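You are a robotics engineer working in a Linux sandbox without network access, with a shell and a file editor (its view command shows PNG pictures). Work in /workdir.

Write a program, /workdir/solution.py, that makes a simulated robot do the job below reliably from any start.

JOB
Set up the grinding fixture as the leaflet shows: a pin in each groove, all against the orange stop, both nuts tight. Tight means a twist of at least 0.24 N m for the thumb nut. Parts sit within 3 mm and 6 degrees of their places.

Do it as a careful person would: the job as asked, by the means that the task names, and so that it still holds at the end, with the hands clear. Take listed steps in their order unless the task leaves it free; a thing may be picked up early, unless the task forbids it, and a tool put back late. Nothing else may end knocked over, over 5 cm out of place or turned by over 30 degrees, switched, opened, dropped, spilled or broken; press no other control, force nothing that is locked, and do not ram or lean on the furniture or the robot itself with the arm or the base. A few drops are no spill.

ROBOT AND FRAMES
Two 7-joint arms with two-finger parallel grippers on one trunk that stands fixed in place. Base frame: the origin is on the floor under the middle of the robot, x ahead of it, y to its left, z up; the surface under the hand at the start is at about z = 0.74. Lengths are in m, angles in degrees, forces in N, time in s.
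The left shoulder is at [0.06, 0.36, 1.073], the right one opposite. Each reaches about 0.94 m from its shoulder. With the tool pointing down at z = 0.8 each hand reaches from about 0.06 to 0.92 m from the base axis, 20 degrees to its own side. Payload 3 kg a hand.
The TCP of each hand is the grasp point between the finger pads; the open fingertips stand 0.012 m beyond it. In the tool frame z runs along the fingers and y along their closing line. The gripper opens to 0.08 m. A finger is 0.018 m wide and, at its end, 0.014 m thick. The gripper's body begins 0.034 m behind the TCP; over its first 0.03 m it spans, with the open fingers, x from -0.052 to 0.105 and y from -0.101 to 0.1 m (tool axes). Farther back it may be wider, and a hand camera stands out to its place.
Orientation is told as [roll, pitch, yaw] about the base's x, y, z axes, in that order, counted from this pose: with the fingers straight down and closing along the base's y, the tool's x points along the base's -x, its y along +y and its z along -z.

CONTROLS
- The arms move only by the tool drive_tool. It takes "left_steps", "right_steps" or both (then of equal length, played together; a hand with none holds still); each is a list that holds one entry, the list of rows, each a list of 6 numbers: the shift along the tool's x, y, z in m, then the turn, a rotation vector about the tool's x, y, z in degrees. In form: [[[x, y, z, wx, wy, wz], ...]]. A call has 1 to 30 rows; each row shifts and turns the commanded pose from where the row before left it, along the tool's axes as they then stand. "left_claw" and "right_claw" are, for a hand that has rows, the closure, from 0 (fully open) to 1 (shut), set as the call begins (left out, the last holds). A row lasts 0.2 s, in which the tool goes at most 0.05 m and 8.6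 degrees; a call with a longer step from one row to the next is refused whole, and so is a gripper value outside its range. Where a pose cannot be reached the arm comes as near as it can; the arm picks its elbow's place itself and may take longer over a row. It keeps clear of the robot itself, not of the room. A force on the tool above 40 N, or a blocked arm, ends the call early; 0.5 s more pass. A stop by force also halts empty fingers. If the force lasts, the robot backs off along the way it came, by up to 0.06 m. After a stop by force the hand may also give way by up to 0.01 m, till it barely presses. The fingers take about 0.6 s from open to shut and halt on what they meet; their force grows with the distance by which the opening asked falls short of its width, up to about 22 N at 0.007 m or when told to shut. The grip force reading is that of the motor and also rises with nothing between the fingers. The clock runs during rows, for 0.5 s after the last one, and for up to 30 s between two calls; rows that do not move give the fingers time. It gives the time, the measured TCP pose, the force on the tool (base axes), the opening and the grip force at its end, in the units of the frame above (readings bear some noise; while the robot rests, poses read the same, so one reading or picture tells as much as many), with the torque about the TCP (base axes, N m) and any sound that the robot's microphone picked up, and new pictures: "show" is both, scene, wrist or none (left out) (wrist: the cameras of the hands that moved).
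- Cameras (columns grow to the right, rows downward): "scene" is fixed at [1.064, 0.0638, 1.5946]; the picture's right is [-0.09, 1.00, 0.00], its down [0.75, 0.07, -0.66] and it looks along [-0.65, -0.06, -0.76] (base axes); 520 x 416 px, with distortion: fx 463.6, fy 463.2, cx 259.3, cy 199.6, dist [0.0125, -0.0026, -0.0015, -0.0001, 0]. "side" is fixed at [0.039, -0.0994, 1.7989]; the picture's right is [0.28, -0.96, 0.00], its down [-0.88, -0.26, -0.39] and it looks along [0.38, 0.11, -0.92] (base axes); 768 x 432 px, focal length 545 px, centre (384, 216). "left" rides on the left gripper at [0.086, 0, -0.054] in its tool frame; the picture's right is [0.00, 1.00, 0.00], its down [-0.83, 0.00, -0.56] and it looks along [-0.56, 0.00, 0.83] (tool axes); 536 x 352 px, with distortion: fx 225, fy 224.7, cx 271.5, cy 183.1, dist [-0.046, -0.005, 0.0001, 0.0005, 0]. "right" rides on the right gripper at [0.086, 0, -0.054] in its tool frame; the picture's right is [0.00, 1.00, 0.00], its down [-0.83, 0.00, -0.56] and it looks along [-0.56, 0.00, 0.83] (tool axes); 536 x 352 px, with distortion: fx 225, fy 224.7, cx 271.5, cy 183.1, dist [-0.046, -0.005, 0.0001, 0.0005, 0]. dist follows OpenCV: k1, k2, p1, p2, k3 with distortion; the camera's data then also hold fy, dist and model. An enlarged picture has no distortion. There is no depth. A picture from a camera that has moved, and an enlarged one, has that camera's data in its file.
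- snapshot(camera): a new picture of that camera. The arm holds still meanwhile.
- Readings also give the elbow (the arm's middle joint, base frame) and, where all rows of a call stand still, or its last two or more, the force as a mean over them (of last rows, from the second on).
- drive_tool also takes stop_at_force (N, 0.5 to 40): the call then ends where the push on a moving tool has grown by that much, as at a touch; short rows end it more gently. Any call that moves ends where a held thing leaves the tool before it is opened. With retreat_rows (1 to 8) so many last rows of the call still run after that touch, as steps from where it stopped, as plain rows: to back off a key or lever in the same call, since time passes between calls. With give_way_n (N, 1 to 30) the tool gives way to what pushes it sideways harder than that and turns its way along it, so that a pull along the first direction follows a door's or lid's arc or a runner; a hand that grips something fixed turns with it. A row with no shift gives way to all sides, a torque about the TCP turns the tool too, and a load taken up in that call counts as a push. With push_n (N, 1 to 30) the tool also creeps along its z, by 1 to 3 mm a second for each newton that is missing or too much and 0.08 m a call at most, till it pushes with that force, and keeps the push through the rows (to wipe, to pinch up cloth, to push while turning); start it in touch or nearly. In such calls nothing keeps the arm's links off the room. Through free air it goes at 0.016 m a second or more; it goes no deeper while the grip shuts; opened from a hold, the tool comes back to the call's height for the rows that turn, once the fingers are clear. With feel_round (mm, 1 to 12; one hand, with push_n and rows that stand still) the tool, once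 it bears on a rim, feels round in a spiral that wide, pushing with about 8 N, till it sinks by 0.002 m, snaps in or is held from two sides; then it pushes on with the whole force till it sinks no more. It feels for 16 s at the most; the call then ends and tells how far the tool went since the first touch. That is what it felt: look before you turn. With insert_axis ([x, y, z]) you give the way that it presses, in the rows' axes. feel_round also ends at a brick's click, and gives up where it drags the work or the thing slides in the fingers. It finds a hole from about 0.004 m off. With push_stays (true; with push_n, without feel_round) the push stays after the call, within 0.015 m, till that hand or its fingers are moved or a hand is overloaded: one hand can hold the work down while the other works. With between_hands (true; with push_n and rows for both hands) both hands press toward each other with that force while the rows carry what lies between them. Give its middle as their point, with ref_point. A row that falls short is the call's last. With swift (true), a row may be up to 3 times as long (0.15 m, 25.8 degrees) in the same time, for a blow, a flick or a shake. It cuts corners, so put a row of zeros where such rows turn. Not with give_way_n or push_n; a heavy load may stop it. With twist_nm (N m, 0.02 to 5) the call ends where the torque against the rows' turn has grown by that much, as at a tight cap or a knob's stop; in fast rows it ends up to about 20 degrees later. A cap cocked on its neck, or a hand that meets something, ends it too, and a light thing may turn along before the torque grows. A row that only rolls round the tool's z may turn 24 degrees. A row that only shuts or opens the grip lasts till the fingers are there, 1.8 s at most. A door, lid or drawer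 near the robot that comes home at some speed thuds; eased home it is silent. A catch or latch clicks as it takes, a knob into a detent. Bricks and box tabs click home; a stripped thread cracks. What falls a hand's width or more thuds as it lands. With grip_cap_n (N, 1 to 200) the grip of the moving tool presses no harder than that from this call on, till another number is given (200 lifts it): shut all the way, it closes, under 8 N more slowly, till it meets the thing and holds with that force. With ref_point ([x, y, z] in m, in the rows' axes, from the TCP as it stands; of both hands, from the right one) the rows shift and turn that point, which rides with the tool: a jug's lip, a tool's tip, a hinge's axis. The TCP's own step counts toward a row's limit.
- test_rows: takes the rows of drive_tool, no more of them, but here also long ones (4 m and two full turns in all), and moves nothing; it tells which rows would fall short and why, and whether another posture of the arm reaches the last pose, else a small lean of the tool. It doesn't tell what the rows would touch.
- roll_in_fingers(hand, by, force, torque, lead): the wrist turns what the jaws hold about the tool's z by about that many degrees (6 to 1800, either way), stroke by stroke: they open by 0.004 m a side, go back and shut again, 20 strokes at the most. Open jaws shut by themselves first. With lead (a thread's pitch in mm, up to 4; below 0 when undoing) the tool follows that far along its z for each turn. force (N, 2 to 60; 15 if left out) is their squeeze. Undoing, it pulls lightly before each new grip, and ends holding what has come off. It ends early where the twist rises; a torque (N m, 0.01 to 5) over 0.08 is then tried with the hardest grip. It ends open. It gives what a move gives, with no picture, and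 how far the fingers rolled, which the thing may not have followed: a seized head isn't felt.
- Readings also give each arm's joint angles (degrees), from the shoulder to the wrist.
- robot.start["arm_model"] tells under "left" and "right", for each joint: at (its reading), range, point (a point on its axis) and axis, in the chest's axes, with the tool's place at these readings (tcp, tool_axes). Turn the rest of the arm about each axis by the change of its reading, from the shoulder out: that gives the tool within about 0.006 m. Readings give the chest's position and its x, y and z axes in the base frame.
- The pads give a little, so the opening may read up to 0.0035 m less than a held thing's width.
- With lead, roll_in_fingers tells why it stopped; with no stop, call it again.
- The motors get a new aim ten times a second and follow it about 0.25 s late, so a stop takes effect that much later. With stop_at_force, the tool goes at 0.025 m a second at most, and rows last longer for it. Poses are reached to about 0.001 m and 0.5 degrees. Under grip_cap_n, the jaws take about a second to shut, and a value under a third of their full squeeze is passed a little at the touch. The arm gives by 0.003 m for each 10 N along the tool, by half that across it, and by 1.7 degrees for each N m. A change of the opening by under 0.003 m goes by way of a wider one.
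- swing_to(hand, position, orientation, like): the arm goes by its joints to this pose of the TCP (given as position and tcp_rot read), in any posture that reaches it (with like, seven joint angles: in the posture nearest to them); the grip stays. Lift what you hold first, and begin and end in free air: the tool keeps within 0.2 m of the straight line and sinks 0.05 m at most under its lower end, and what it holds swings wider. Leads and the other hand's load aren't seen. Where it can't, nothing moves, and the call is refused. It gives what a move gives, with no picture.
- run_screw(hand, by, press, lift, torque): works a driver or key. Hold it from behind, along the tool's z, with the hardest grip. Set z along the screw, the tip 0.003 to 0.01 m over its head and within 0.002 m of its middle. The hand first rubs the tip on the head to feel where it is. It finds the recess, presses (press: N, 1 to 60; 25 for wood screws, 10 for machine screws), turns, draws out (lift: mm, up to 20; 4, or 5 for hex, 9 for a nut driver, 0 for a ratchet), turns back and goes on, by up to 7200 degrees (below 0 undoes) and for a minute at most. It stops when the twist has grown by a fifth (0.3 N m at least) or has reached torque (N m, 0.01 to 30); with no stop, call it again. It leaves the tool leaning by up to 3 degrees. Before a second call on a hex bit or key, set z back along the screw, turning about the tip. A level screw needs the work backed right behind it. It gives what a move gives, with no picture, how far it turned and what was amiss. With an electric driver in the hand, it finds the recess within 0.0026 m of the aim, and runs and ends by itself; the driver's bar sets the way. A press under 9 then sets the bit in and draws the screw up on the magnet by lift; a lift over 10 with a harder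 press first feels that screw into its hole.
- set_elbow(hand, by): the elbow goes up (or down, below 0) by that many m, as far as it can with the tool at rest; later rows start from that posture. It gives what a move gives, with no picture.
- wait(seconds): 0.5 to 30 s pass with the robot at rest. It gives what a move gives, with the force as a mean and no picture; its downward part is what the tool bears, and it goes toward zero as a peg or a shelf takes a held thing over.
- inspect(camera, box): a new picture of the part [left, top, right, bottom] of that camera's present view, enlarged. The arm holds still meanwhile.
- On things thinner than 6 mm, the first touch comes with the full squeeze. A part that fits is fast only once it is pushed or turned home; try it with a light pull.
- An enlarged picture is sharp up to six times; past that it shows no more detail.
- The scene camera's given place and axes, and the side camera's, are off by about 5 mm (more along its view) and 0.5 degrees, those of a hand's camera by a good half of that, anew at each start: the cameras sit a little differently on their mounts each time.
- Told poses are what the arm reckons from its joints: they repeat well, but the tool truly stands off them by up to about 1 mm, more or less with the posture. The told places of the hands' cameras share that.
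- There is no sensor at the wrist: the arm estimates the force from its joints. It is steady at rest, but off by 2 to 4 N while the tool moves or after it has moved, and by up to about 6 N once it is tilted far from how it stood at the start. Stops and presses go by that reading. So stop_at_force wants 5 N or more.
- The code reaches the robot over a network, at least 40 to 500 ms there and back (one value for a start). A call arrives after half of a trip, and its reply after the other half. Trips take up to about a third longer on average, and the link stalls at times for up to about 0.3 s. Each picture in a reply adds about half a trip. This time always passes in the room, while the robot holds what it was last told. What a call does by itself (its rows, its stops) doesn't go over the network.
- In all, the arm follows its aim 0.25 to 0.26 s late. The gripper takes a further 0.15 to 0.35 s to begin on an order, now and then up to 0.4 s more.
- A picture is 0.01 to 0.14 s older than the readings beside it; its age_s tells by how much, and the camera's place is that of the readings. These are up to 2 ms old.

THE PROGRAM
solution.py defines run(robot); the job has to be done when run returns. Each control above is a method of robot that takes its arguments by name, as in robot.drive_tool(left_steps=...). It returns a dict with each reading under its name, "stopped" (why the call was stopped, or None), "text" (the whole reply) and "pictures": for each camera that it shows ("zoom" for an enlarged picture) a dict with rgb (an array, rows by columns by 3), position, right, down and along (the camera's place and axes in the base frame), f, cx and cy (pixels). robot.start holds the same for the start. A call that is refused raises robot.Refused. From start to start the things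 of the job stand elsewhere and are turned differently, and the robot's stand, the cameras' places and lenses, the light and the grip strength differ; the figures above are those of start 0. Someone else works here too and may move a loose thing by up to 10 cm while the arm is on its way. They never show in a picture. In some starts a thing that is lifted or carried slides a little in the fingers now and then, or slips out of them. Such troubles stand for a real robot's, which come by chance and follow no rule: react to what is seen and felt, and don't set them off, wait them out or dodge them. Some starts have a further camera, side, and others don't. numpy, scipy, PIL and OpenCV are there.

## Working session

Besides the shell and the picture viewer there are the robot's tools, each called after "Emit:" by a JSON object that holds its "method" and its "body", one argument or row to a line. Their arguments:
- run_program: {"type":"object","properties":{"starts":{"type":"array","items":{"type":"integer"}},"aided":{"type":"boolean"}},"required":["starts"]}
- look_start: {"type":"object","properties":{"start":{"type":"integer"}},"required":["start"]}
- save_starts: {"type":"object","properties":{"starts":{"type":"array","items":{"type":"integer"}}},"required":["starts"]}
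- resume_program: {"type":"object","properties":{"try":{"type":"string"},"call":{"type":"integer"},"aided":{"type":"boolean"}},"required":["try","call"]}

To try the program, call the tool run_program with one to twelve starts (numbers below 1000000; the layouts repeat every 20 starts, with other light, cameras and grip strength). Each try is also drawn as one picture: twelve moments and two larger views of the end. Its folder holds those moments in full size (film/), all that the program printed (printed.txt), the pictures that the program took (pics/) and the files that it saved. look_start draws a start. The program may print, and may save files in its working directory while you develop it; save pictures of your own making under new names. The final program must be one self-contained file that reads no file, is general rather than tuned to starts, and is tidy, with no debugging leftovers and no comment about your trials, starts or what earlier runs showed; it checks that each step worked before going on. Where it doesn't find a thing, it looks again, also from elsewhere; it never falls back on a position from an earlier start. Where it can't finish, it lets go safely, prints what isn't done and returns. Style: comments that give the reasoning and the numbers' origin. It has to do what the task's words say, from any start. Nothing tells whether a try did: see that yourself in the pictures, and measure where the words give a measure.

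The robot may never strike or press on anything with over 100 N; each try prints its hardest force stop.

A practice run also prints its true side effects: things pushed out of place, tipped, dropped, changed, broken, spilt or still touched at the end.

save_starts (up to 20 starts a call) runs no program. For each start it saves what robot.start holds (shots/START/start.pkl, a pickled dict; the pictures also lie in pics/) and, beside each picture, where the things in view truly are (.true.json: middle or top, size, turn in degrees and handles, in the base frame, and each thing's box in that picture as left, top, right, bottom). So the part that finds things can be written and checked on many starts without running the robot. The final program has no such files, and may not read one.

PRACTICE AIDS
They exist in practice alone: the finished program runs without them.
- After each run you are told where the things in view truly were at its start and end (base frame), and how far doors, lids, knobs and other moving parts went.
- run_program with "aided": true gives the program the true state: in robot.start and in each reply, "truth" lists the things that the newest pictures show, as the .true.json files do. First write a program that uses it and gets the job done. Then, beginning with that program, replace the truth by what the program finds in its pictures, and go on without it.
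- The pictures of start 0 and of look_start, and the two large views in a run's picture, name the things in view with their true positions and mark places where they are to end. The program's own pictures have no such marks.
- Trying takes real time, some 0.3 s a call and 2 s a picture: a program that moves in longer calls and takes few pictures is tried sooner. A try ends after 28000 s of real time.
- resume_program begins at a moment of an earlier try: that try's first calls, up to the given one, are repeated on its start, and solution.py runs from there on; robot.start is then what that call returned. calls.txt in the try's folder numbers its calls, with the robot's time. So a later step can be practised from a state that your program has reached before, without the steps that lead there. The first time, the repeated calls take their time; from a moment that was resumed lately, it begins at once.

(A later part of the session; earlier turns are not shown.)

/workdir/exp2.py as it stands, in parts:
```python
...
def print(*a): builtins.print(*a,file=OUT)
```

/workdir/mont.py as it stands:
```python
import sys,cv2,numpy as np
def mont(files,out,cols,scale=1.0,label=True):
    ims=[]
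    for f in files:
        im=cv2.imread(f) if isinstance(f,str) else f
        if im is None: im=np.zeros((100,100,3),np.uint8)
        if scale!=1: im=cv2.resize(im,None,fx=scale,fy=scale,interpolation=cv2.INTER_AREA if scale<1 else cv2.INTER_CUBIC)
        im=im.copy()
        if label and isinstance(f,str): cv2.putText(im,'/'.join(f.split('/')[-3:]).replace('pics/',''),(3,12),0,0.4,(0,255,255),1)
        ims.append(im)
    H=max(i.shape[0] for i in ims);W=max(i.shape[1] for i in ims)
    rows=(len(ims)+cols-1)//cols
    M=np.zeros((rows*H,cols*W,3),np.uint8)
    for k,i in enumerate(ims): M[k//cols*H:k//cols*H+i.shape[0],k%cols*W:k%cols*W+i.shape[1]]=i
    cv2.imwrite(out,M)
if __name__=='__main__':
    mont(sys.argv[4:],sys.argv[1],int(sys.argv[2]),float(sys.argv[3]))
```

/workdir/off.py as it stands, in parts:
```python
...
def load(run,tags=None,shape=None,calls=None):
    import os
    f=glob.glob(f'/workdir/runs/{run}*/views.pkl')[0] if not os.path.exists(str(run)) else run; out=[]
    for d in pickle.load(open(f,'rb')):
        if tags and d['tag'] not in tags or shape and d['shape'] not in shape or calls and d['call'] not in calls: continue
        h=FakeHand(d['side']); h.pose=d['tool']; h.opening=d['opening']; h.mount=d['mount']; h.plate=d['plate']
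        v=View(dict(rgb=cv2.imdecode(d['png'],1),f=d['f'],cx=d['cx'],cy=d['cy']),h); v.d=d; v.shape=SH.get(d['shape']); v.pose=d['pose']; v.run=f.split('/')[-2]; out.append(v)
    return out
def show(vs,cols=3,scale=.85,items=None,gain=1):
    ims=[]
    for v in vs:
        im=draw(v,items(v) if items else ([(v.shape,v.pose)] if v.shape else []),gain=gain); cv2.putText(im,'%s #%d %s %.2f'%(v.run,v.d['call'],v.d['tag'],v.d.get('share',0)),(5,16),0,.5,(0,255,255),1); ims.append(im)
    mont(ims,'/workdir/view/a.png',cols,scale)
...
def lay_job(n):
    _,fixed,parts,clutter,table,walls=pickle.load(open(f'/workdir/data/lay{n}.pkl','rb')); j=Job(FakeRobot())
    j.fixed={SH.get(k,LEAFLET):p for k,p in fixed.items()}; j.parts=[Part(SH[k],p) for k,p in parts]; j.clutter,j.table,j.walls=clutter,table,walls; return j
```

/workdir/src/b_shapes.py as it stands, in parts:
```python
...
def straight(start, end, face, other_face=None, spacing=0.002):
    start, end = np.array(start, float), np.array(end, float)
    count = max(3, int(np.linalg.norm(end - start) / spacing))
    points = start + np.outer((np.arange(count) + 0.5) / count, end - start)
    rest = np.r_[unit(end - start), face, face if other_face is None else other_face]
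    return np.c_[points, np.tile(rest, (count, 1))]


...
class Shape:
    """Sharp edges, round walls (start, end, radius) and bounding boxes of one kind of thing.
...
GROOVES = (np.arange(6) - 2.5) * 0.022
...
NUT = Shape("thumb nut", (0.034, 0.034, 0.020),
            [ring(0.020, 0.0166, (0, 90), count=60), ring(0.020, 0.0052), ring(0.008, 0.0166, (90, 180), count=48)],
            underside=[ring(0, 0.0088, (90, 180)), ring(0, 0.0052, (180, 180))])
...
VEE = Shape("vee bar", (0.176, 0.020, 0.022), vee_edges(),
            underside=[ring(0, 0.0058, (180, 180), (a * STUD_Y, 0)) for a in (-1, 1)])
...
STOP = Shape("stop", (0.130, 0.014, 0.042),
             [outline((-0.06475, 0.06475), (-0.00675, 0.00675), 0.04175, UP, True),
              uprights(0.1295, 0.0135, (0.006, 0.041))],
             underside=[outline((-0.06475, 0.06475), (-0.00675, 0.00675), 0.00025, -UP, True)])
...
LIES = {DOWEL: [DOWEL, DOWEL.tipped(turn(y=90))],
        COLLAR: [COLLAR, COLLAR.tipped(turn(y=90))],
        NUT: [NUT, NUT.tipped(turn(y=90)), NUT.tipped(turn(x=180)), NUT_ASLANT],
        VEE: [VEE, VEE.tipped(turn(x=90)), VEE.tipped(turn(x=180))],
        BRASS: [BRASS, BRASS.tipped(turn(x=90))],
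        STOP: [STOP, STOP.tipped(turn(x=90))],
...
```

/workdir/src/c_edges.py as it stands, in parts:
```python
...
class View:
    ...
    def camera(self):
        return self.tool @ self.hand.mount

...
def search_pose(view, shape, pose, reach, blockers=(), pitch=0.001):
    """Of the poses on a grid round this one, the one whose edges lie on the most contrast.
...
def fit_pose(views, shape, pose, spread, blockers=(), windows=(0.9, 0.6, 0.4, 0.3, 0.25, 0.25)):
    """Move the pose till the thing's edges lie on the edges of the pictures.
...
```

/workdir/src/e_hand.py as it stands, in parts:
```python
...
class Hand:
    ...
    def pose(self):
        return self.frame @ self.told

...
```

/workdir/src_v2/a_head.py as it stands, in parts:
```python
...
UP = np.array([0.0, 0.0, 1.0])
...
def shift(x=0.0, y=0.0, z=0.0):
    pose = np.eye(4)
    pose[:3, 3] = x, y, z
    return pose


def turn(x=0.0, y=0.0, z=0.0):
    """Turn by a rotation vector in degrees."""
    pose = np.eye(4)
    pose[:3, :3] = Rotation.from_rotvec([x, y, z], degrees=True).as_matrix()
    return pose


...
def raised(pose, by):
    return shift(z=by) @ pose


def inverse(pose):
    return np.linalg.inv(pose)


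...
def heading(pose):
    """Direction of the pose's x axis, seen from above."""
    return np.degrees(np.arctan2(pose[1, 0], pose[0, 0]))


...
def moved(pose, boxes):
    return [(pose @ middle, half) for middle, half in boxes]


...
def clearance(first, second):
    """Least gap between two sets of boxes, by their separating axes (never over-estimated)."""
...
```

```bash
cd /workdir && for r in runs/02[1-6]_start{13,33,53,17,37,57,5,25,45}; do [ -d $r ] && { echo $r; grep -h "NUDGE\|PUT\|TROUBLE" $r/dev.txt | head -5 | cut -c1-130; }; done; cat > t41.py <<'E'
from off import *
for n,name,xy in ((13,'vee bar',(744,-166)),(17,'vee bar',(676,-128)),(5,'brass bar',(489,-319))):
    j=lay_job(n)
    p=min([p for p in j.parts if p.shape.name==name],key=lambda p:np.linalg.norm(p.pose[:2,3]*1e3-xy))
    print(n,heading(p.pose),[(q.shape.name,np.round(q.pose[:2,3]*1e3),round(heading(q.pose)),round(clearance(q.boxes,p.boxes)*1e3)) for q in j.parts if q is not p and clearance(q.boxes,p.boxes)<0.06],[(s.name,round(clearance(moved(q,s.boxes),p.boxes)*1e3)) for s,q in j.fixed.items()])
E
timeout 500 python3 t41.py
```

```text
runs/022_start13
NUDGE vee bar right 7.258 0.891 [-0.94  0.8  -0.  ][-0.    0.    0.16] [-120.    0.    0.][ 0.  0. -0.]
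TROUBLE the vee bar could not be pushed clear
NUDGE vee bar right 3.430 0.906 [-0.13  0.05 -0.  ][-0.   -0.    0.05] [-80.   0.   0.][0. 0. 0.]
TROUBLE the stop is not in its place
runs/026_start53
NUDGE vee bar right 7.747 0.921 [ 0.04  0.97 -0.  ][-0.   -0.   -0.32] [-120.    0.    0.][ 0.  0. -0.]
TROUBLE the vee bar could not be pushed clear
NUDGE vee bar right 12.840 0.950 [ 0.36  0.47 -0.  ][ 0.   -0.    0.11] [ 0. 60.  0.][ 0.  0. -0.]
TROUBLE the vee bar could not be pushed clear
NUDGE vee bar right 13.556 0.960 [ 0.27  0.62 -0.  ][ 0.   -0.    0.08] [ 0. 60.  0.][ 0.  0. -0.]
runs/023_start17
NUDGE vee bar right 7.167 0.906 [-0.66 -0.13 -0.  ][-0.   -0.   -0.17] [ 0. 20.  0.][0. 0. 0.]
TROUBLE the brass bar slipped out of the fingers
PUT brass bar 2.176 4 [ 455. -175.  740.] 180.000
TROUBLE the collar slipped out of the fingers
TROUBLE the thumb nut slipped out of the fingers
runs/025_start57
TROUBLE the vee bar slipped out of the fingers
NUDGE vee bar right 6.580 0.921 [-0.21 -0.28 -0.  ][-0.   -0.    0.12] [ 0. 20.  0.][0. 0. 0.]
TROUBLE the vee bar slipped out of the fingers
TROUBLE no hand can get at the vee bar
TROUBLE no hand can get at the vee bar
runs/026_start57
NUDGE vee bar right 6.602 0.917 [ 0.22 -1.62 -0.  ][-0.   -0.   -0.05] [-0. 22.  0.][0. 0. 0.]
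TROUBLE the vee bar slipped out of the fingers
PUT vee bar 6.327 94 [705. 200. 740.] -90.000
TROUBLE the pin slipped out of the fingers
PUT pin 0.882 2 [330. -50. 740.] -90.000
13 89.2571243789625 [('pin', array([572., 175.]), 3, 50), ('pin', array([570., 203.]), 3, 50), ('pin', array([569., 231.]), 3, 50), ('pin', array([567., 259.]), 3, 50), ('pin', array([566., 287.]), 3, 50), ('pin', array([564., 315.]), 3, 50), ('brass bar', array([ 571., -271.]), 92, 50), ('stop', array([ 470., -246.]), 121, 50), ('vee bar', array([ 778., -309.]), 173, 40), ('thumb nut', array([394.,  32.]), 0, 50), ('thumb nut', array([409., -53.]), 0, 50), ('collar', array([ 386., -245.]), 0, 50), ('collar', array([ 394., -319.]), 0, 50), ('dowel', array([698., 263.]), 0, 50), ('dowel', array([707.,   5.]), 0, 50), ('dowel', array([474.,  69.]), 0, 50), ('dowel', array([368., 162.]), 0, 50)] [('plate', 50), ('leaflet', 22), ('pin rack', 50), ('dowel holder', 50)]
17 98.7428756210375 [('pin', array([583., 147.]), 22, 50), ('pin', array([573., 173.]), 22, 50), ('pin', array([563., 199.]), 22, 50), ('pin', array([552., 225.]), 22, 50), ('pin', array([542., 251.]), 22, 50), ('pin', array([532., 277.]), 22, 50), ('brass bar', array([ 464., -286.]), 78, 50), ('stop', array([ 438., -164.]), 173, 50), ('vee bar', array([ 646., -426.]), 97, 50), ('thumb nut', array([ 382., -101.]), 0, 50), ('thumb nut', array([355.,  84.]), 0, 50), ('collar', array([ 578., -229.]), 0, 50), ('collar', array([ 336., -224.]), 0, 50), ('dowel', array([383.,  -5.]), 0, 50), ('dowel', array([385.,  28.]), 0, 50), ('dowel', array([318., 208.]), 0, 50), ('dowel', array([660., 357.]), 0, 50)] [('plate', 21), ('leaflet', 22), ('pin rack', 50), ('dowel holder', 50)]
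5 91.37637447650468 [('pin', array([689., 316.]), 156, 50), ('pin', array([678., 291.]), 156, 50), ('pin', array([667., 265.]), 156, 50), ('pin', array([655., 239.]), 156, 50), ('pin', array([644., 214.]), 156, 50), ('pin', array([632., 188.]), 156, 50), ('stop', array([ 529., -290.]), 85, 16), ('vee bar', array([ 728., -380.]), 95, 50), ('vee bar', array([ 639., -263.]), 105, 50), ('thumb nut', array([443., -17.]), 0, 50), ('thumb nut', array([419., 189.]), 0, 50), ('collar', array([ 464., -169.]), 0, 50), ('collar', array([ 702., -167.]), 0, 50), ('dowel', array([421.,  49.]), 0, 50), ('dowel', array([509., -10.]), 0, 50), ('dowel', array([599., 117.]), 0, 50), ('dowel', array([ 532., -166.]), 0, 50)] [('plate', 50), ('leaflet', 50), ('pin rack', 50), ('dowel holder', 50)]
```

View /workdir/runs/026_start53/film/04_300s.png

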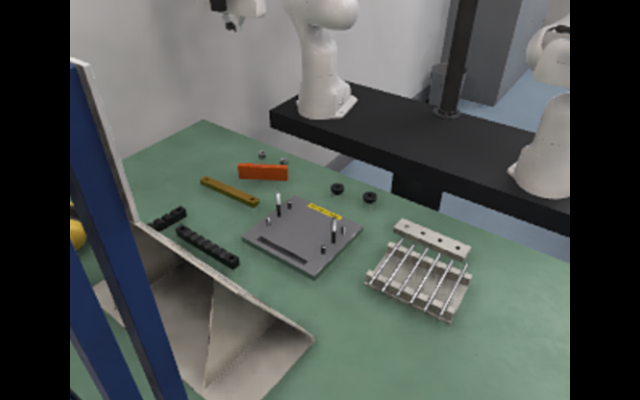

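```bash
cd /workdir && n=$(grep -n NUDGE runs/022_start13/dev.txt | head -1 | cut -d: -f1); ./lg 022_start13 $((n-1)) $((n+5)) 190; grep -n "stop" runs/026_start46/dev.txt | grep -v "#" | cut -c1-200 | head -30
```

```text
 #126 t315 r [745.9 -54. 853.9] [0.0, 0.0, -0.7] F [-0.4, 1.6, -0.6] w 0.000 {'right_claw': 1.0} 
NUDGE vee bar right 7.258 0.891 [-0.94 0.8 -0. ][-0. 0. 0.16] [-120. 0. 0.][ 0. 0. -0.]
 #128 t316 r [745.2 -55.1 784.6] [0.0, 0.0, -0.7] F [0.0, 0.7, 1.1] w 0.000 
 #129 t319 r [745.5 -55.2 754.9] [0.0, 0.0, -0.7] F [0.5, 0.1, -2.4] w 0.000 {saf: 8} 
 #130 t323 r [ 744.5 -126.9 754.9] [0.0, 0.1, -0.7] F [-0.6, 0.2, -0.4] w 0.000 {saf: 12} STOP 17: force 
TROUBLE the vee bar could not be pushed clear
 #131 t324 r [ 744.8 -125.8 754.8] [0.0, 0.0, -0.7] F [-0.4, 1.2, -0.5] w 0.000 ELBOW 
1:DROPS {'pin': (2,), 'stop': (0,), 'vee bar': (1,)}
39:EDGES stop 0.939 [0.7780267893526087, 0.717416692981891] [ 632.41 -334.09] 66.225
40:EDGES stop 0.407 [0.3016633983623847, 0.3601895043086102] [ 640.74 -280.86] 66.967
41:EDGES stop 0.394 [0.4417417214515386, 0.4800701520684561] [ 611.4  -381.15] 65.033
255:PLAN stop right 12.860 [12.    0.   43.89] lean 30.000 at [ 632.41 -334.09  740.  ]
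257:LOOK1 stop 0.900 [ 0.99 -0.74 -0.05][ 0.    0.   -0.84]
259:LOOK2 stop 0.779 [-0.1   0.03  0.01][ 0.    0.   -0.04]
266:FORCED stop 30 44 [ 773.16 -197.18  800.09]
267:TROUBLE the stop slipped out of the fingers
284:SEEK stop [ 773.16 -197.18  760.  ] 0.115 (0.76, 0, '[ 773. -198.  738.]') (0.73, 0, '[ 770. -198.  739.]') (0.6, 0, '[ 771. -199.  740.]')
289:SEEK stop [ 773.27 -197.38  758.73] 0.040 (0.77, 0, '[ 773. -198.  739.]') (0.57, 0, '[ 774. -204.  739.]') (0.54, 0, '[ 768. -191.  740.]')
290:PLAN stop right 14.940 [12.    0.   43.89] lean 30.000 at [ 772.99 -197.69  740.  ]
293:LOOK1 stop 0.657 [-0.1   0.08 -0.15][-0.    0.    0.36]
295:LOOK2 stop 0.743 [-0.11 -0.08 -0.13][-0.    0.    0.08]
300:HELD stop 0.952 0.953 [-0.36 -0.03  0.58][ 0.03  1.07 -0.28]
305:SEAT stop [-0.58  0.32  0.09][-0.05  0.57 -0.  ]
312:CHECK stop 0.850 [0.45 0.26 3.57][-0.37  0.    0.11]
313:TROUBLE the stop is not in its place
329:SEEK stop [813.35 -26.03 760.  ] 0.115 (0.47, 0, '[810. -26. 744.]') (0.47, 0, '[813. -25. 745.]') (0.46, 0, '[813. -21. 746.]')
333:SEEK stop [812.25 -25.47 764.7 ] 0.040 (0.54, 0, '[809. -26. 744.]') (0.54, 0, '[809. -26. 744.]') (0.53, 0, '[809. -25. 743.]')
334:TROUBLE no hand can get at the stop
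350:SEEK stop [809.27 -25.7  760.  ] 0.115 (0.45, 0, '[810. -27. 753.]') (0.4, 0, '[812. -22. 755.]') (0.4, 0, '[812. -34. 763.]')
354:SEEK stop [812.25 -27.3  773.52] 0.040 (0.54, 0, '[809. -26. 744.]') (0.54, 0, '[808. -25. 744.]') (0.53, 0, '[809. -25. 743.]')
369:SEEK stop [730.35 -25.84 760.  ] 0.115 (0.78, 0, '[813. -26. 742.]') (0.78, 0, '[813. -26. 742.]') (0.78, 0, '[813. -26. 742.]')
374:SEEK stop [814.06 -25.63 763.22] 0.040 (0.53, 0, '[813. -29. 753.]') (0.53, 0, '[813. -23. 753.]') (0.53, 0, '[813. -28. 752.]')
381:SEEK stop [810.93 196.52 760.  ] 0.115
382:SEEK stop [1022.   392.5  760. ] 0.115
383:SEEK stop [1038.5 -482.   760. ] 0.115
384:TROUBLE no hand can get at the stop
403:SEEK stop [808.51 -25.86 760.  ] 0.115 (0.49, 0, '[812. -29. 748.]') (0.48, 0, '[812. -29. 747.]') (0.48, 0, '[814. -20. 753.]')
```

```bash
cd /workdir && ./lg 026_start46 305 312 150; cat > t42.py <<'E'
from off import *
V=[v for v in load('026_start46',['check'],['stop'])][:4]
for v in V: print(v.d['call'],np.round(v.camera[:3,3]*1e3))
g=V[0].d['prior']
for h in (0,0.002,0.0035,0.005,0.007):
    p,s=fit_pose(V,STOP,raised(g,h),(0.001, 0.001, 0.0002, 1, 0, 0.3))
    print(h,s,(inverse(g)@p)[:3,3]*1e3,[round(fit_pose([v],STOP,p,(1e-5,)*3+(0,)*3,windows=(0.25,))[1],2) for v in V])
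show(V,2,1.0,items=lambda v:[(STOP,g)])
E
timeout 500 python3 t42.py
```

```text
SEAT stop [-0.58 0.32 0.09][-0.05 0.57 -0. ]
 #261 t755 r [813.8 -37.7 787. ] [-0.1, 29.5, -89.9] F [0.2, 0.1, 1.0] w 0.021 {'right_claw': 0.7375} 
 #262 t756 r [813.9 -37.7 855.9] [-0.1, 29.5, -89.9] F [-0.6, -1.1, -0.7] w 0.021 
 #264 t764 r [699.8 -48.2 875.3] [-0.1, 22.8, 84.3] F [-0.7, -0.6, -0.1] w 0.080 {'right_claw': 0.0} 
 #265 t767 r [760.3 -0.7 878.4] [-0.2, 20.0, 150.1] F [-0.8, -1.0, 0.3] w 0.080 {'right_claw': 0.0} 
 #267 t772 r [760.3 -0.7 878.4] [-0.2, 20.0, 150.1] F [-0.5, -0.9, 0.1] w 0.080 {'right_claw': 0.0} 
 #269 t776 r [753.7 -30.8 878.5] [0.1, 20.1, 179.7] F [0.4, -0.9, 0.5] w 0.080 {'right_claw': 0.0} 
CHECK stop 0.850 [0.45 0.26 3.57][-0.37 0. 0.11]
270 [811.  10. 950.]
270 [816. -29. 964.]
270 [816. -29. 964.]
270 [816. -28. 964.]
0 0.6964285714285714 [-0.64  0.2   0.18] [0.96, 0.64, 0.59, 0.64]
0.002 0.8517857142857143 [0.09 0.18 2.14] [0.81, 0.92, 0.89, 0.81]
0.0035 0.85 [0.45 0.26 3.57] [0.62, 0.93, 0.93, 0.92]
0.005 0.7964285714285714 [0.16 0.32 5.08] [0.53, 0.89, 0.89, 0.88]
0.007 0.7642857142857142 [0.52 0.38 6.94] [0.45, 0.87, 0.87, 0.87]
```

View /workdir/view/a.png

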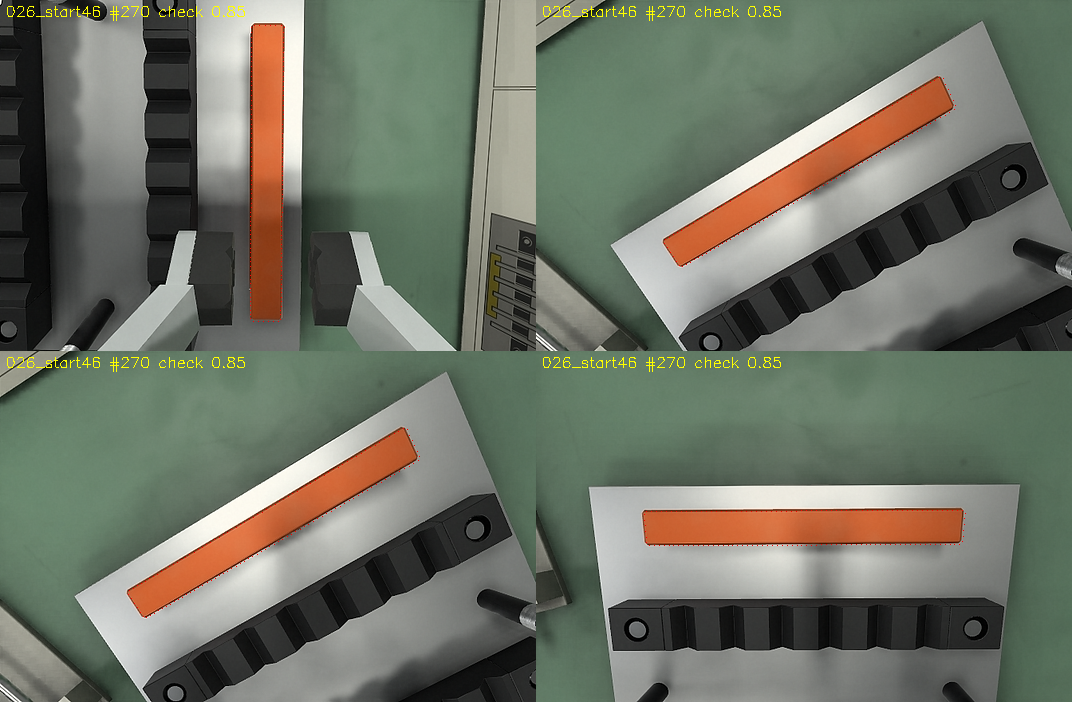

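```bash
cd /workdir && grep -n "SEAT stop\|CHECK stop\|HELD stop\|SEEK stop\|stop is not" runs/026_start43/dev.txt | cut -c1-170; echo; grep -h "CHECK stop" runs/02[3-6]*/dev.txt | awk '{print $3,$4,$5,$6,$7}' | cut -c1-32 | paste - - - - 
```

```text
265:HELD stop 0.910 0.814 [-0.06 -0.26  0.41][-0.16 -0.13 -0.12]
270:SEAT stop [ 1.7  -0.05  7.33][-0.46  0.07  0.02]
272:SEAT stop [ 1.36 -0.32  2.43][ 0.24 -0.03 -0.18]
274:SEAT stop [ 0.4  -0.41 -0.67][0.74 0.07 0.11]
275:SEAT stop [ 0.4  -0.41 -0.67][0.74 0.07 0.11]
281:CHECK stop 0.722 [-0.47  0.64  3.2 ][0.98 0.   0.09]
282:TROUBLE the stop is not in its place
300:SEEK stop [663.09 -25.28 760.  ] 0.115 (0.42, 0, '[664. -25. 744.]') (0.42, 0, '[664. -25. 744.]') (0.42, 0, '[664. -25. 744.]')
305:SEEK stop [663.72 -24.85 764.73] 0.040 (0.6, 0, '[663. -25. 744.]') (0.6, 0, '[663. -25. 744.]') (0.6, 0, '[663. -25. 744.]')

0.876 [-0.59 0.38 0.14][ 1.26	0.757 [ 0.37 -0.26 -0.05][-0.31	0.861 [0.14 0.67 0.13][ 1.24	0.926 [ 0.37 -0.63 0.08][-0.73
0.797 [ 0.29 -0.91 0.13][-1.16	0.856 [ 0.28 -0.11 -0.04][	0.921 [-0.11 -0.87 0.09][-1.36 0	0.886 [ 0.57 -0.01 -0.05][-0.33
0.907 [-0.42 -0. -0. ][-0.02	0.861 [-0.26 0.71 0.18][ 1.59	0.822 [-0.7 -0.34 0.06][-0.39 0.	0.941 [-0.4 0.98 0.04][1.35 0.
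0.748 [-0.09 -0.86 0.16][-1.45 0	0.669 [ 0.69 0.03 -0.01][0.07	0.792 [ 0.31 -0.23 0.06][-0.17	0.601 [ 0.01 -0.23 0.03][-0.58
0.936 [ 0.06 -0.95 0.07][-1.64	0.901 [-0.1 0.77 0.14][1.19 0.	0.921 [-0.1 -0.46 0.06][-0.96 -0	0.722 [ 0.37 -0.18 0.25][-0.22
0.722 [-0.47 0.64 3.2 ][0.98	0.850 [0.45 0.26 3.57][-0.37 0.	0.775 [-0.16 0.12 3.49][-0.28 -0	0.800 [0.26 0.16 3.52][-0.36 0.
0.763 [-0.05 -0.43 0.22][-0.76 0	0.621 [-0.25 0.41 0.08][ 0.39	0.746 [ 0.41 -0.35 0.33][-0.8	0.665 [-0.12 0.75 -0.49][ 1.42
0.750 [-0.17 0.23 0.24][0.6 0.			
```

```bash
cd /workdir && for k in "vee bar" "brass bar"; do grep -h "CHECK $k" runs/02[5-6]*/dev.txt | sed -E 's/CHECK [a-z]+ bar //; s/\]\[.*//' | awk '{printf "%s:%s ", $1, $NF}'; echo; echo; done; grep -n "vee bar" runs/026_start43/dev.txt | grep -v "#\|EDGES" | cut -c1-170
```

```text
0.731:-0.1 0.720:0.06 0.951:0.07 0.976:0.31 0.971:0.13 0.967:0.46 0.891:0. 0.940:-0.11 0.932:0. 0.965:0.03 0.935:0.06 0.932:-0.04 0.921:0.01 0.994:0.08 0.957:0.33 0.679:-0.04 0.742:0.05 0.783:0.15 0.943:0.14 0.921:0.04 0.986:0.2 0.957:0.18 0.938:0.14 0.916:0.2 0.918:0.02 0.938:0.07 0.921:-0.02 0.872:0.18 0.927:-0.11 0.927:0.16 0.948:0.17 

0.815:-0.08 0.827:0.03 0.823:-0.03 0.902:-0.03 0.841:-0.01 0.736:-0.14 0.915:0.07 0.885:0.03 0.943:-0.07 0.900:0. 

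1:DROPS {'collar': (1,), 'thumb nut': (0,), 'vee bar': (0,)}
144:PLAN vee bar right 0.105 [ 0.  0. 19.] lean -0.000 at [ 451.03 -340.76  740.  ]
147:LOOK1 vee bar 0.934 [-0.46 -1.33 -0.09][ 0.    0.   -0.45]
149:LOOK2 vee bar 0.951 [-0.04 -0.13  0.07][-0.    0.    0.01]
156:FORCED vee bar 21 38 [ 633.39 -188.01  803.58]
157:TROUBLE the vee bar slipped out of the fingers
174:SEEK vee bar [ 633.39 -188.11  760.  ] 0.115 (0.5, 0, '[ 616. -175.  753.]') (0.56, 1, '[ 615. -176.  757.]') (0.55, 2, '[ 614. -174.  750.]')
180:SEEK vee bar [ 616.09 -175.41  764.38] 0.040 (0.45, 0, '[ 616. -174.  756.]') (0.48, 2, '[ 615. -174.  749.]') (0.48, 1, '[ 616. -174.  757.]')
194:SEEK vee bar [580.09 -25.09 760.  ] 0.115 (0.31, 2, '[ 638. -123.  755.]') (0.3, 0, '[ 636. -127.  757.]') (0.3, 1, '[ 636. -123.  757.]')
199:SEEK vee bar [ 637.3  -123.02  765.71] 0.040 (0.37, 0, '[ 626. -150.  756.]') (0.34, 2, '[ 622. -157.  750.]') (0.32, 2, '[ 626. -149.  755.]')
205:SEEK vee bar [644.7  -98.7  767.67] 0.040 (0.3, 2, '[ 635. -128.  756.]') (0.29, 2, '[ 631. -136.  755.]') (0.29, 2, '[ 639. -118.  754.]')
206:SEEK vee bar [ 958.87 -437.22  760.  ] 0.115
214:SEEK vee bar [586.24 220.33 760.  ] 0.115
215:SEEK vee bar [ 960.76 -510.58  760.  ] 0.115
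216:SEEK vee bar [1031. -446.  760.] 0.115
217:SEEK vee bar [954.06 402.01 760.  ] 0.115
218:PLAN vee bar right 3.813 [11.  0. 19.] lean -0.000 at [ 616.16 -174.41  755.76]
222:LOOK1 vee bar 0.760 [-1.96  0.47  0.72][-0.    0.   -0.68]
224:LOOK2 vee bar 0.706 [0.01 0.12 0.09][0.   0.   0.01]
228:HELD vee bar 0.556 0.568 [ 0.31 -0.1  -0.17][ 0.08 -0.47 -0.1 ]
233:SEAT vee bar [-0.24 -0.61  0.64][-0.12  0.03  0.24]
236:CHECK vee bar 0.783 [ 0.1  -0.72  0.15][-0.13  0.    0.14]
237:PLAN vee bar right 0.135 [ 0.  0. 19.] lean -0.000 at [ 790.   -322.86  740.  ]
240:LOOK1 vee bar 0.921 [ 1.11  0.03 -0.13][-0.    0.    0.15]
242:LOOK2 vee bar 0.908 [ 0.05 -0.1   0.13][-0.    0.   -0.01]
247:HELD vee bar 0.837 0.837 [ 0.51 -0.12  0.32][ 0.06 -0.25 -0.07]
252:SEAT vee bar [-0.81 -0.06  0.62][-0.04 -0.05  0.16]
255:CHECK vee bar 0.943 [-0.47 -0.24  0.14][ 0.02 -0.    0.12]
289:AUDIT vee bar 1.000 0.619
290:AUDIT vee bar 1.000 0.936
529:AUDIT vee bar 0.902 0.702
530:AUDIT vee bar 0.909 0.895
574:AUDIT vee bar 0.872 0.657
575:AUDIT vee bar 0.885 0.842
607:AUDIT vee bar 0.870 0.660
608:AUDIT vee bar 0.886 0.830
639:AUDIT vee bar 0.871 0.703
640:AUDIT vee bar 0.886 0.864
672:AUDIT vee bar 0.871 0.720
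673:AUDIT vee bar 0.886 0.900
777:AUDIT vee bar 0.873 0.653
778:AUDIT vee bar 0.883 0.850
889:AUDIT vee bar 0.870 0.710
890:AUDIT vee bar 0.884 0.900
974:AUDIT vee bar 0.872 0.705
975:AUDIT vee bar 0.885 0.901
1074:AUDIT vee bar 0.871 0.651
1075:AUDIT vee bar 0.885 0.886
1155:AUDIT vee bar 0.872 0.617
1156:AUDIT vee bar 0.884 0.823
1267:AUDIT vee bar 0.871 0.614
1268:AUDIT vee bar 0.886 0.833
1379:AUDIT vee bar 0.872 0.688
1380:AUDIT vee bar 0.885 0.849
```

```bash
cd /workdir && cat > t43.py <<'E'
from off import *
V=load('026_start43',['pick','held','check'],['vee bar'])[:4]
show(V,2,1.0,items=lambda v:[],gain=1.8)
E
timeout 500 python3 t43.py
```

```text
(no output)
```

View /workdir/view/a.png

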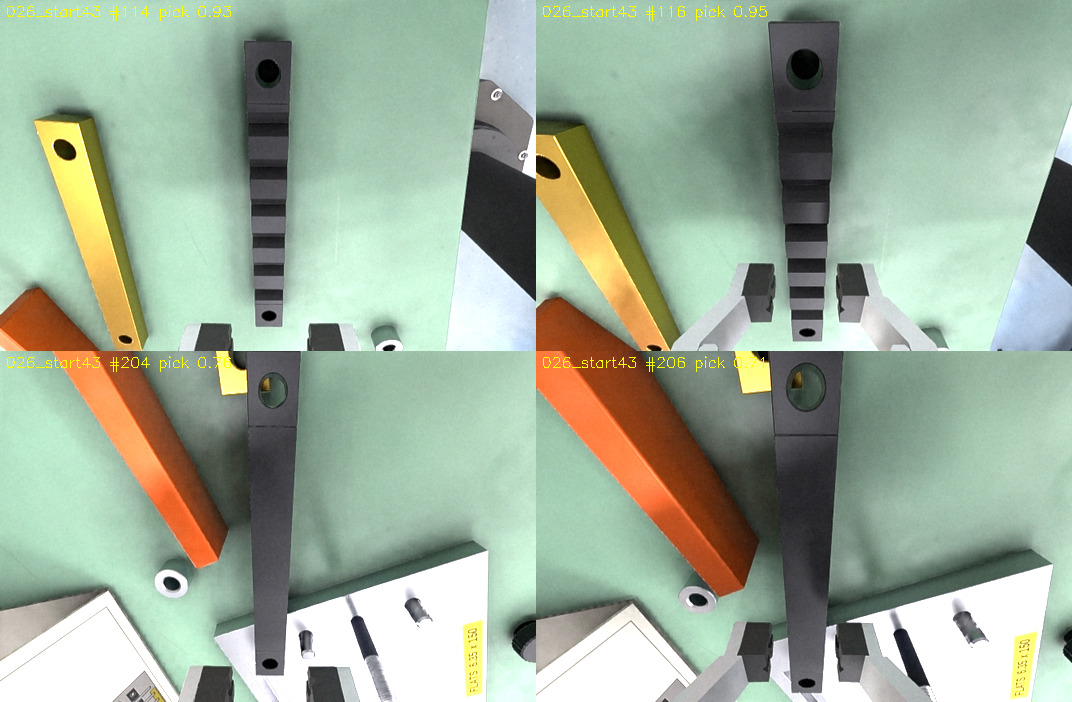

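```bash
cd /workdir && cat > t44.py <<'E'
from off import *
import sys
for f in sorted(glob.glob('runs/02[3-6]*/views.pkl')):
    run=f.split('/')[1]
    txt=open(f.replace('views.pkl','dev.txt')).read()
    if not('SEEK vee' in txt or 'SEEK brass' in txt or 'SEEK thumb' in txt or '026' in run): continue
    V=load(run,['pick'],['vee bar','brass bar','thumb nut'])
    for v in V[::2]:
        kind=v.shape
        if 'SEEK '+kind.name not in txt and '026_start4' not in run: continue
        up=v.pose   # pose of upright frame
        # pose of the lie as believed
        zz=up[2,2]
        if abs(up[2,0])>0.5 and kind is not NUT: continue
        lies=LIES[kind]
        if kind is NUT:
            if abs(zz)<0.9: continue
            lies=[NUT,LIES[NUT][2]]; k=0 if zz>0 else 1
        else: k=0 if zz>0.7 else 2 if zz<-0.7 else 1
        if k>=len(lies): k=0
        pose=up@inverse(lies[k].upright)
        if pose[2,2]<0: pose=pose@shift(z=lies[k].size[2])@turn(x=180)
        out=[]
        for s in lies:
            best=0
            for yaw in (0,180) if abs(s.upright[2,2])<0.5 else (0,):
                st=pose@turn(z=yaw)
                st,_=search_pose(v,s,st,(0.003,0.003,0,0,0,0 if s.round else 1))
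                best=max(best,fit_pose([v],s,st,(0.002,0.002,0.0007,0,0,0 if s.round else 3))[1])
            out.append(best)
        o=[x for i,x in enumerate(out) if i!=k]
        if k or max(o)>out[k]-0.08: print(run,v.d['call'],kind.name,k,np.array(out))
        else: print('.',end='')
E
timeout 570 python3 t44.py
```

```text
......023_start12 124 vee bar 0 [0.76 0.64 0.69]
023_start12 161 vee bar 0 [0.88 0.58 0.84]
.023_start16 129 vee bar 0 [0.85 0.75 0.79]
.............023_start7 167 vee bar 0 [0.95 0.51 0.87]
.023_start7 215 vee bar 1 [0.23 0.81 0.44]
023_start7 242 vee bar 0 [0.61 0.54 0.74]
023_start7 275 vee bar 0 [0.7  0.51 0.87]
023_start9 176 vee bar 0 [0.94 0.7  0.91]
023_start9 215 vee bar 1 [0.2  0.81 0.38]
023_start9 243 vee bar 0 [0.93 0.53 0.86]
.......024_start22 647 brass bar 1 [0.54 1.  ]
....024_start26 797 thumb nut 0 [0.11 0.11]
............024_start39 174 vee bar 0 [0.96 0.48 0.95]
024_start39 204 vee bar 0 [0.94 0.62 0.96]
024_start39 219 vee bar 0 [0.92 0.5  0.87]
.025_start41 159 vee bar 0 [0.47 0.55 0.42]
025_start41 169 vee bar 0 [0.83 0.34 0.76]
025_start41 183 vee bar 0 [0.82 0.34 0.76]
.....025_start46 196 vee bar 0 [0.93 0.53 0.95]
....025_start50 234 vee bar 0 [0.82 0.67 0.77]
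025_start50 246 vee bar 0 [0.9  0.67 0.86]
.....025_start52 710 thumb nut 1 [0.43 0.69]
025_start52 766 thumb nut 1 [0.49 0.72]
025_start52 813 thumb nut 1 [0.41 0.69]
025_start52 930 thumb nut 1 [0.43 0.7 ]
025_start52 1072 thumb nut 1 [0.45 0.7 ]
025_start52 1879 thumb nut 1 [0.43 0.73]
025_start55 114 vee bar 0 [0.86 0.52 0.8 ]
025_start55 150 vee bar 0 [0.85 0.43 0.82]
...025_start57 150 vee bar 0 [0.9  0.55 0.82]
.025_start57 890 vee bar 1 [0.31 0.38 0.32]
025_start57 1010 vee bar 1 [0.31 0.33 0.3 ]
025_start57 1154 vee bar 1 [0.34 0.42 0.41]
025_start57 1304 vee bar 1 [0.32 0.38 0.39]
025_start58 111 vee bar 0 [0.83 0.61 0.77]
025_start58 148 vee bar 0 [0.85 0.62 0.78]
025_start58 162 vee bar 0 [0.94 0.52 0.9 ]
...026_start41 197 vee bar 0 [0.5  0.52 0.55]
026_start41 207 vee bar 0 [0.8  0.32 0.78]
026_start41 221 vee bar 0 [0.83 0.3  0.79]
.026_start41 1159 brass bar 0 [0.37 0.32]
..026_start43 204 vee bar 0 [0.76 0.53 0.89]
026_start43 219 vee bar 0 [0.92 0.76 0.9 ]
..026_start46 144 vee bar 0 [0.96 0.53 0.93]
026_start46 159 vee bar 0 [0.96 0.56 0.9 ]
.026_start46 202 vee bar 0 [0.92 0.47 0.92]
026_start49 165 vee bar 0 [0.87 0.69 0.8 ]
..........026_start53 111 vee bar 0 [0.9  0.73 0.84]
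...026_start55 114 vee bar 0 [0.85 0.53 0.78]
026_start55 145 vee bar 0 [0.84 0.62 0.8 ]
...........026_start57 186 vee bar 0 [0.96 0.67 0.93]
```

```bash
cd /workdir && cat > t45.py <<'E'
from off import *
import sys
RIMS=Shape("g",VEE.size,[straight((x + a * 0.0055, -0.007, 0.022), (x + a * 0.0055, 0.007, 0.022), UP) for x in GROOVES for a in (-1, 1)])
for f in sorted(glob.glob('runs/02[3-6]*/views.pkl')):
    run=f.split('/')[1]
    V=load(run,['pick'],['vee bar'])
    out=[]
    for v in V:
        up=v.pose
        if abs(up[2,2])<0.7: continue
        pose=up if up[2,2]>0 else up@shift(z=0.022)@turn(x=180)
        out.append('%.2f/%.2f'%(search_pose(v,RIMS,pose,(0.001,0,0,0,0,0),pitch=0.0005)[1],fit_pose([v],RIMS,pose,(0.001,0,0,0,0,0))[1]))
    print(run[4:],' '.join(out[:10]))
E
timeout 570 python3 t45.py
```

```text
start0 0.79/0.92 0.80/0.86 0.72/0.94 0.63/0.86
start10 
start12 0.52/0.87 0.43/0.71 0.51/0.80 0.44/0.79 0.62/0.80 0.54/0.85
start16 0.74/0.80 0.76/0.69 0.74/0.92 0.67/0.81 0.58/0.92 0.54/0.70
start17 0.73/1.00 0.71/0.90 0.73/0.98 0.68/0.83
start3 0.71/0.94 0.68/0.96 0.64/0.92 0.51/0.92
start7 0.78/1.00 0.77/0.96 0.77/1.00 0.79/1.00 0.08/0.05 0.06/0.02 0.07/0.02
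start9 0.73/0.93 0.62/0.96 0.67/0.95 0.55/0.89 0.69/0.99 0.54/0.90
start21 0.72/0.87 0.72/0.81 0.74/0.71 0.75/0.88 0.71/0.88 0.69/0.82
start22 0.69/0.85 0.61/0.93 0.78/0.90 0.78/1.00
start24 
start26 0.70/0.85 0.68/0.87 0.66/0.87 0.67/0.85
start28 0.74/0.83 0.76/0.83 0.68/0.87 0.72/0.92
start35 0.71/0.70 0.66/0.67 0.64/0.80 0.65/0.58
start38 0.70/0.94 0.71/0.93 0.70/0.90 0.68/0.85
start39 0.77/1.00 0.07/0.02 0.78/1.00 0.76/1.00 0.75/0.92 0.76/0.99
start41 0.70/0.88 0.64/0.75 0.32/0.13 0.21/0.21 0.68/0.92 0.61/0.68 0.68/0.80 0.58/0.71
start44 0.74/0.98 0.72/0.94 0.77/1.00 0.71/0.92
start46 0.72/0.92 0.57/0.88 0.78/1.00 0.75/1.00 0.78/0.98 0.74/0.85 0.79/0.89 0.78/1.00
start50 0.75/0.83 0.73/0.69 0.78/0.83 0.73/0.68 0.62/0.88 0.48/0.82 0.44/0.92 0.43/0.82
start52 0.76/0.89 0.72/0.79 0.55/0.83 0.61/0.86
start55 0.67/0.90 0.79/0.80 0.54/0.77 0.71/0.79 0.60/0.87 0.47/0.85 0.64/0.68 0.75/0.87
start57 0.62/0.89 0.68/0.75 0.62/0.85 0.70/0.85 0.65/0.95 0.68/0.86
start58 0.72/0.99 0.73/0.96 0.72/0.99 0.75/0.98 0.74/0.95 0.71/0.96
start41 0.71/0.96 0.65/0.86 0.24/0.13 0.32/0.18 0.68/0.90 0.61/0.60 0.68/0.79 0.58/0.79
start43 0.75/0.83 0.75/1.00 0.05/0.00 0.06/0.01 0.50/0.79 0.46/0.85
start46 0.71/0.92 0.07/0.00 0.70/1.00 0.54/0.86 0.78/1.00 0.75/1.00 0.80/1.00 0.77/0.98 0.79/0.87 0.78/0.95
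start49 0.48/0.83 0.39/0.75 0.67/0.96 0.66/0.89
start52 0.75/0.85 0.73/0.87 0.54/0.93 0.59/0.95
start53 0.72/1.00 0.67/0.90 0.73/1.00 0.73/1.00
start55 0.67/0.77 0.07/0.10 0.67/0.75 0.73/0.82 0.64/0.62 0.75/0.71
start57 0.64/0.94 0.70/1.00 0.62/1.00 0.69/0.92 0.68/0.93 0.65/0.88 0.64/0.99 0.55/0.82
```

```bash
cd /workdir && cat edit.py t32.py; grep -c "SEEK vee" runs/02[3-6]*/dev.txt | grep -v ":0"
```

```text
def sub(f,a,b,n=1):
    s=open('/workdir/src/'+f).read(); assert s.count(a)>=1,(f,a[:60]); open('/workdir/src/'+f,'w').write(s.replace(a,b) if n==0 else s.replace(a,b,n))
def between(f,a,b,new):
    """replace from the start of a up to (not including) b"""
    s=open('/workdir/src/'+f).read(); i=s.index(a); j=s.index(b,i+len(a)) if b else len(s); open('/workdir/src/'+f,'w').write(s[:i]+new+s[j:])
from off import *
import sys,time
from multiprocessing import Pool
def one(a):
    r,W=a; W=load(r,['seek'],calls=[W]); v=W[0]
    things=things_of(v); bl=[(m,h-.001) for s,p in things for m,h in moved(p,s.boxes)]
    f=recognise(W,v.shape,v.d['target'],v.d['radius'],things,bl,v.d['seats'])
    n=lambda p:'%d,%d,%d'%tuple(p[:3,3]*1e3)
    return '%s %s r%.2f old %.2f %d %s new %s'%(r[2:3]+r[9:],v.shape.name[:3],v.d['radius'],v.d['share'],v.d['lie'],n(v.pose) if v.pose is not None else '',' '.join('%.2f %d %s'%(s,LIES[v.shape].index(k),n(p)) for s,k,p in f[:1]))
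jobs=[]
for r,m in (('024_start38',16),('024_start24',14),('024_start26',10),('024_start39',14),('024_start35',9)):
    D=[d for d in pickle.load(open(f'runs/{r}/views.pkl','rb')) if d['tag']=='seek' and d['radius']<.1]
    seen=[]
    for d in D:
        if len(seen)<m and d['pose'] is not None and all(np.linalg.norm(d['pose'][:3,3]-p)>.012 for p in seen): seen.append(d['pose'][:3,3]); jobs.append((r,d['call']))
del D
with Pool(2) as p: print('\n'.join(p.map(one,jobs,1)))
runs/023_start12/dev.txt:2
runs/023_start16/dev.txt:2
runs/023_start7/dev.txt:4
runs/023_start9/dev.txt:2
runs/024_start21/dev.txt:2
runs/024_start39/dev.txt:2
runs/025_start41/dev.txt:2
runs/025_start46/dev.txt:4
runs/025_start50/dev.txt:2
runs/025_start55/dev.txt:2
runs/025_start57/dev.txt:126
runs/025_start58/dev.txt:2
runs/026_start41/dev.txt:2
runs/026_start43/dev.txt:10
runs/026_start46/dev.txt:4
runs/026_start53/dev.txt:6
runs/026_start55/dev.txt:2
runs/026_start57/dev.txt:2
```

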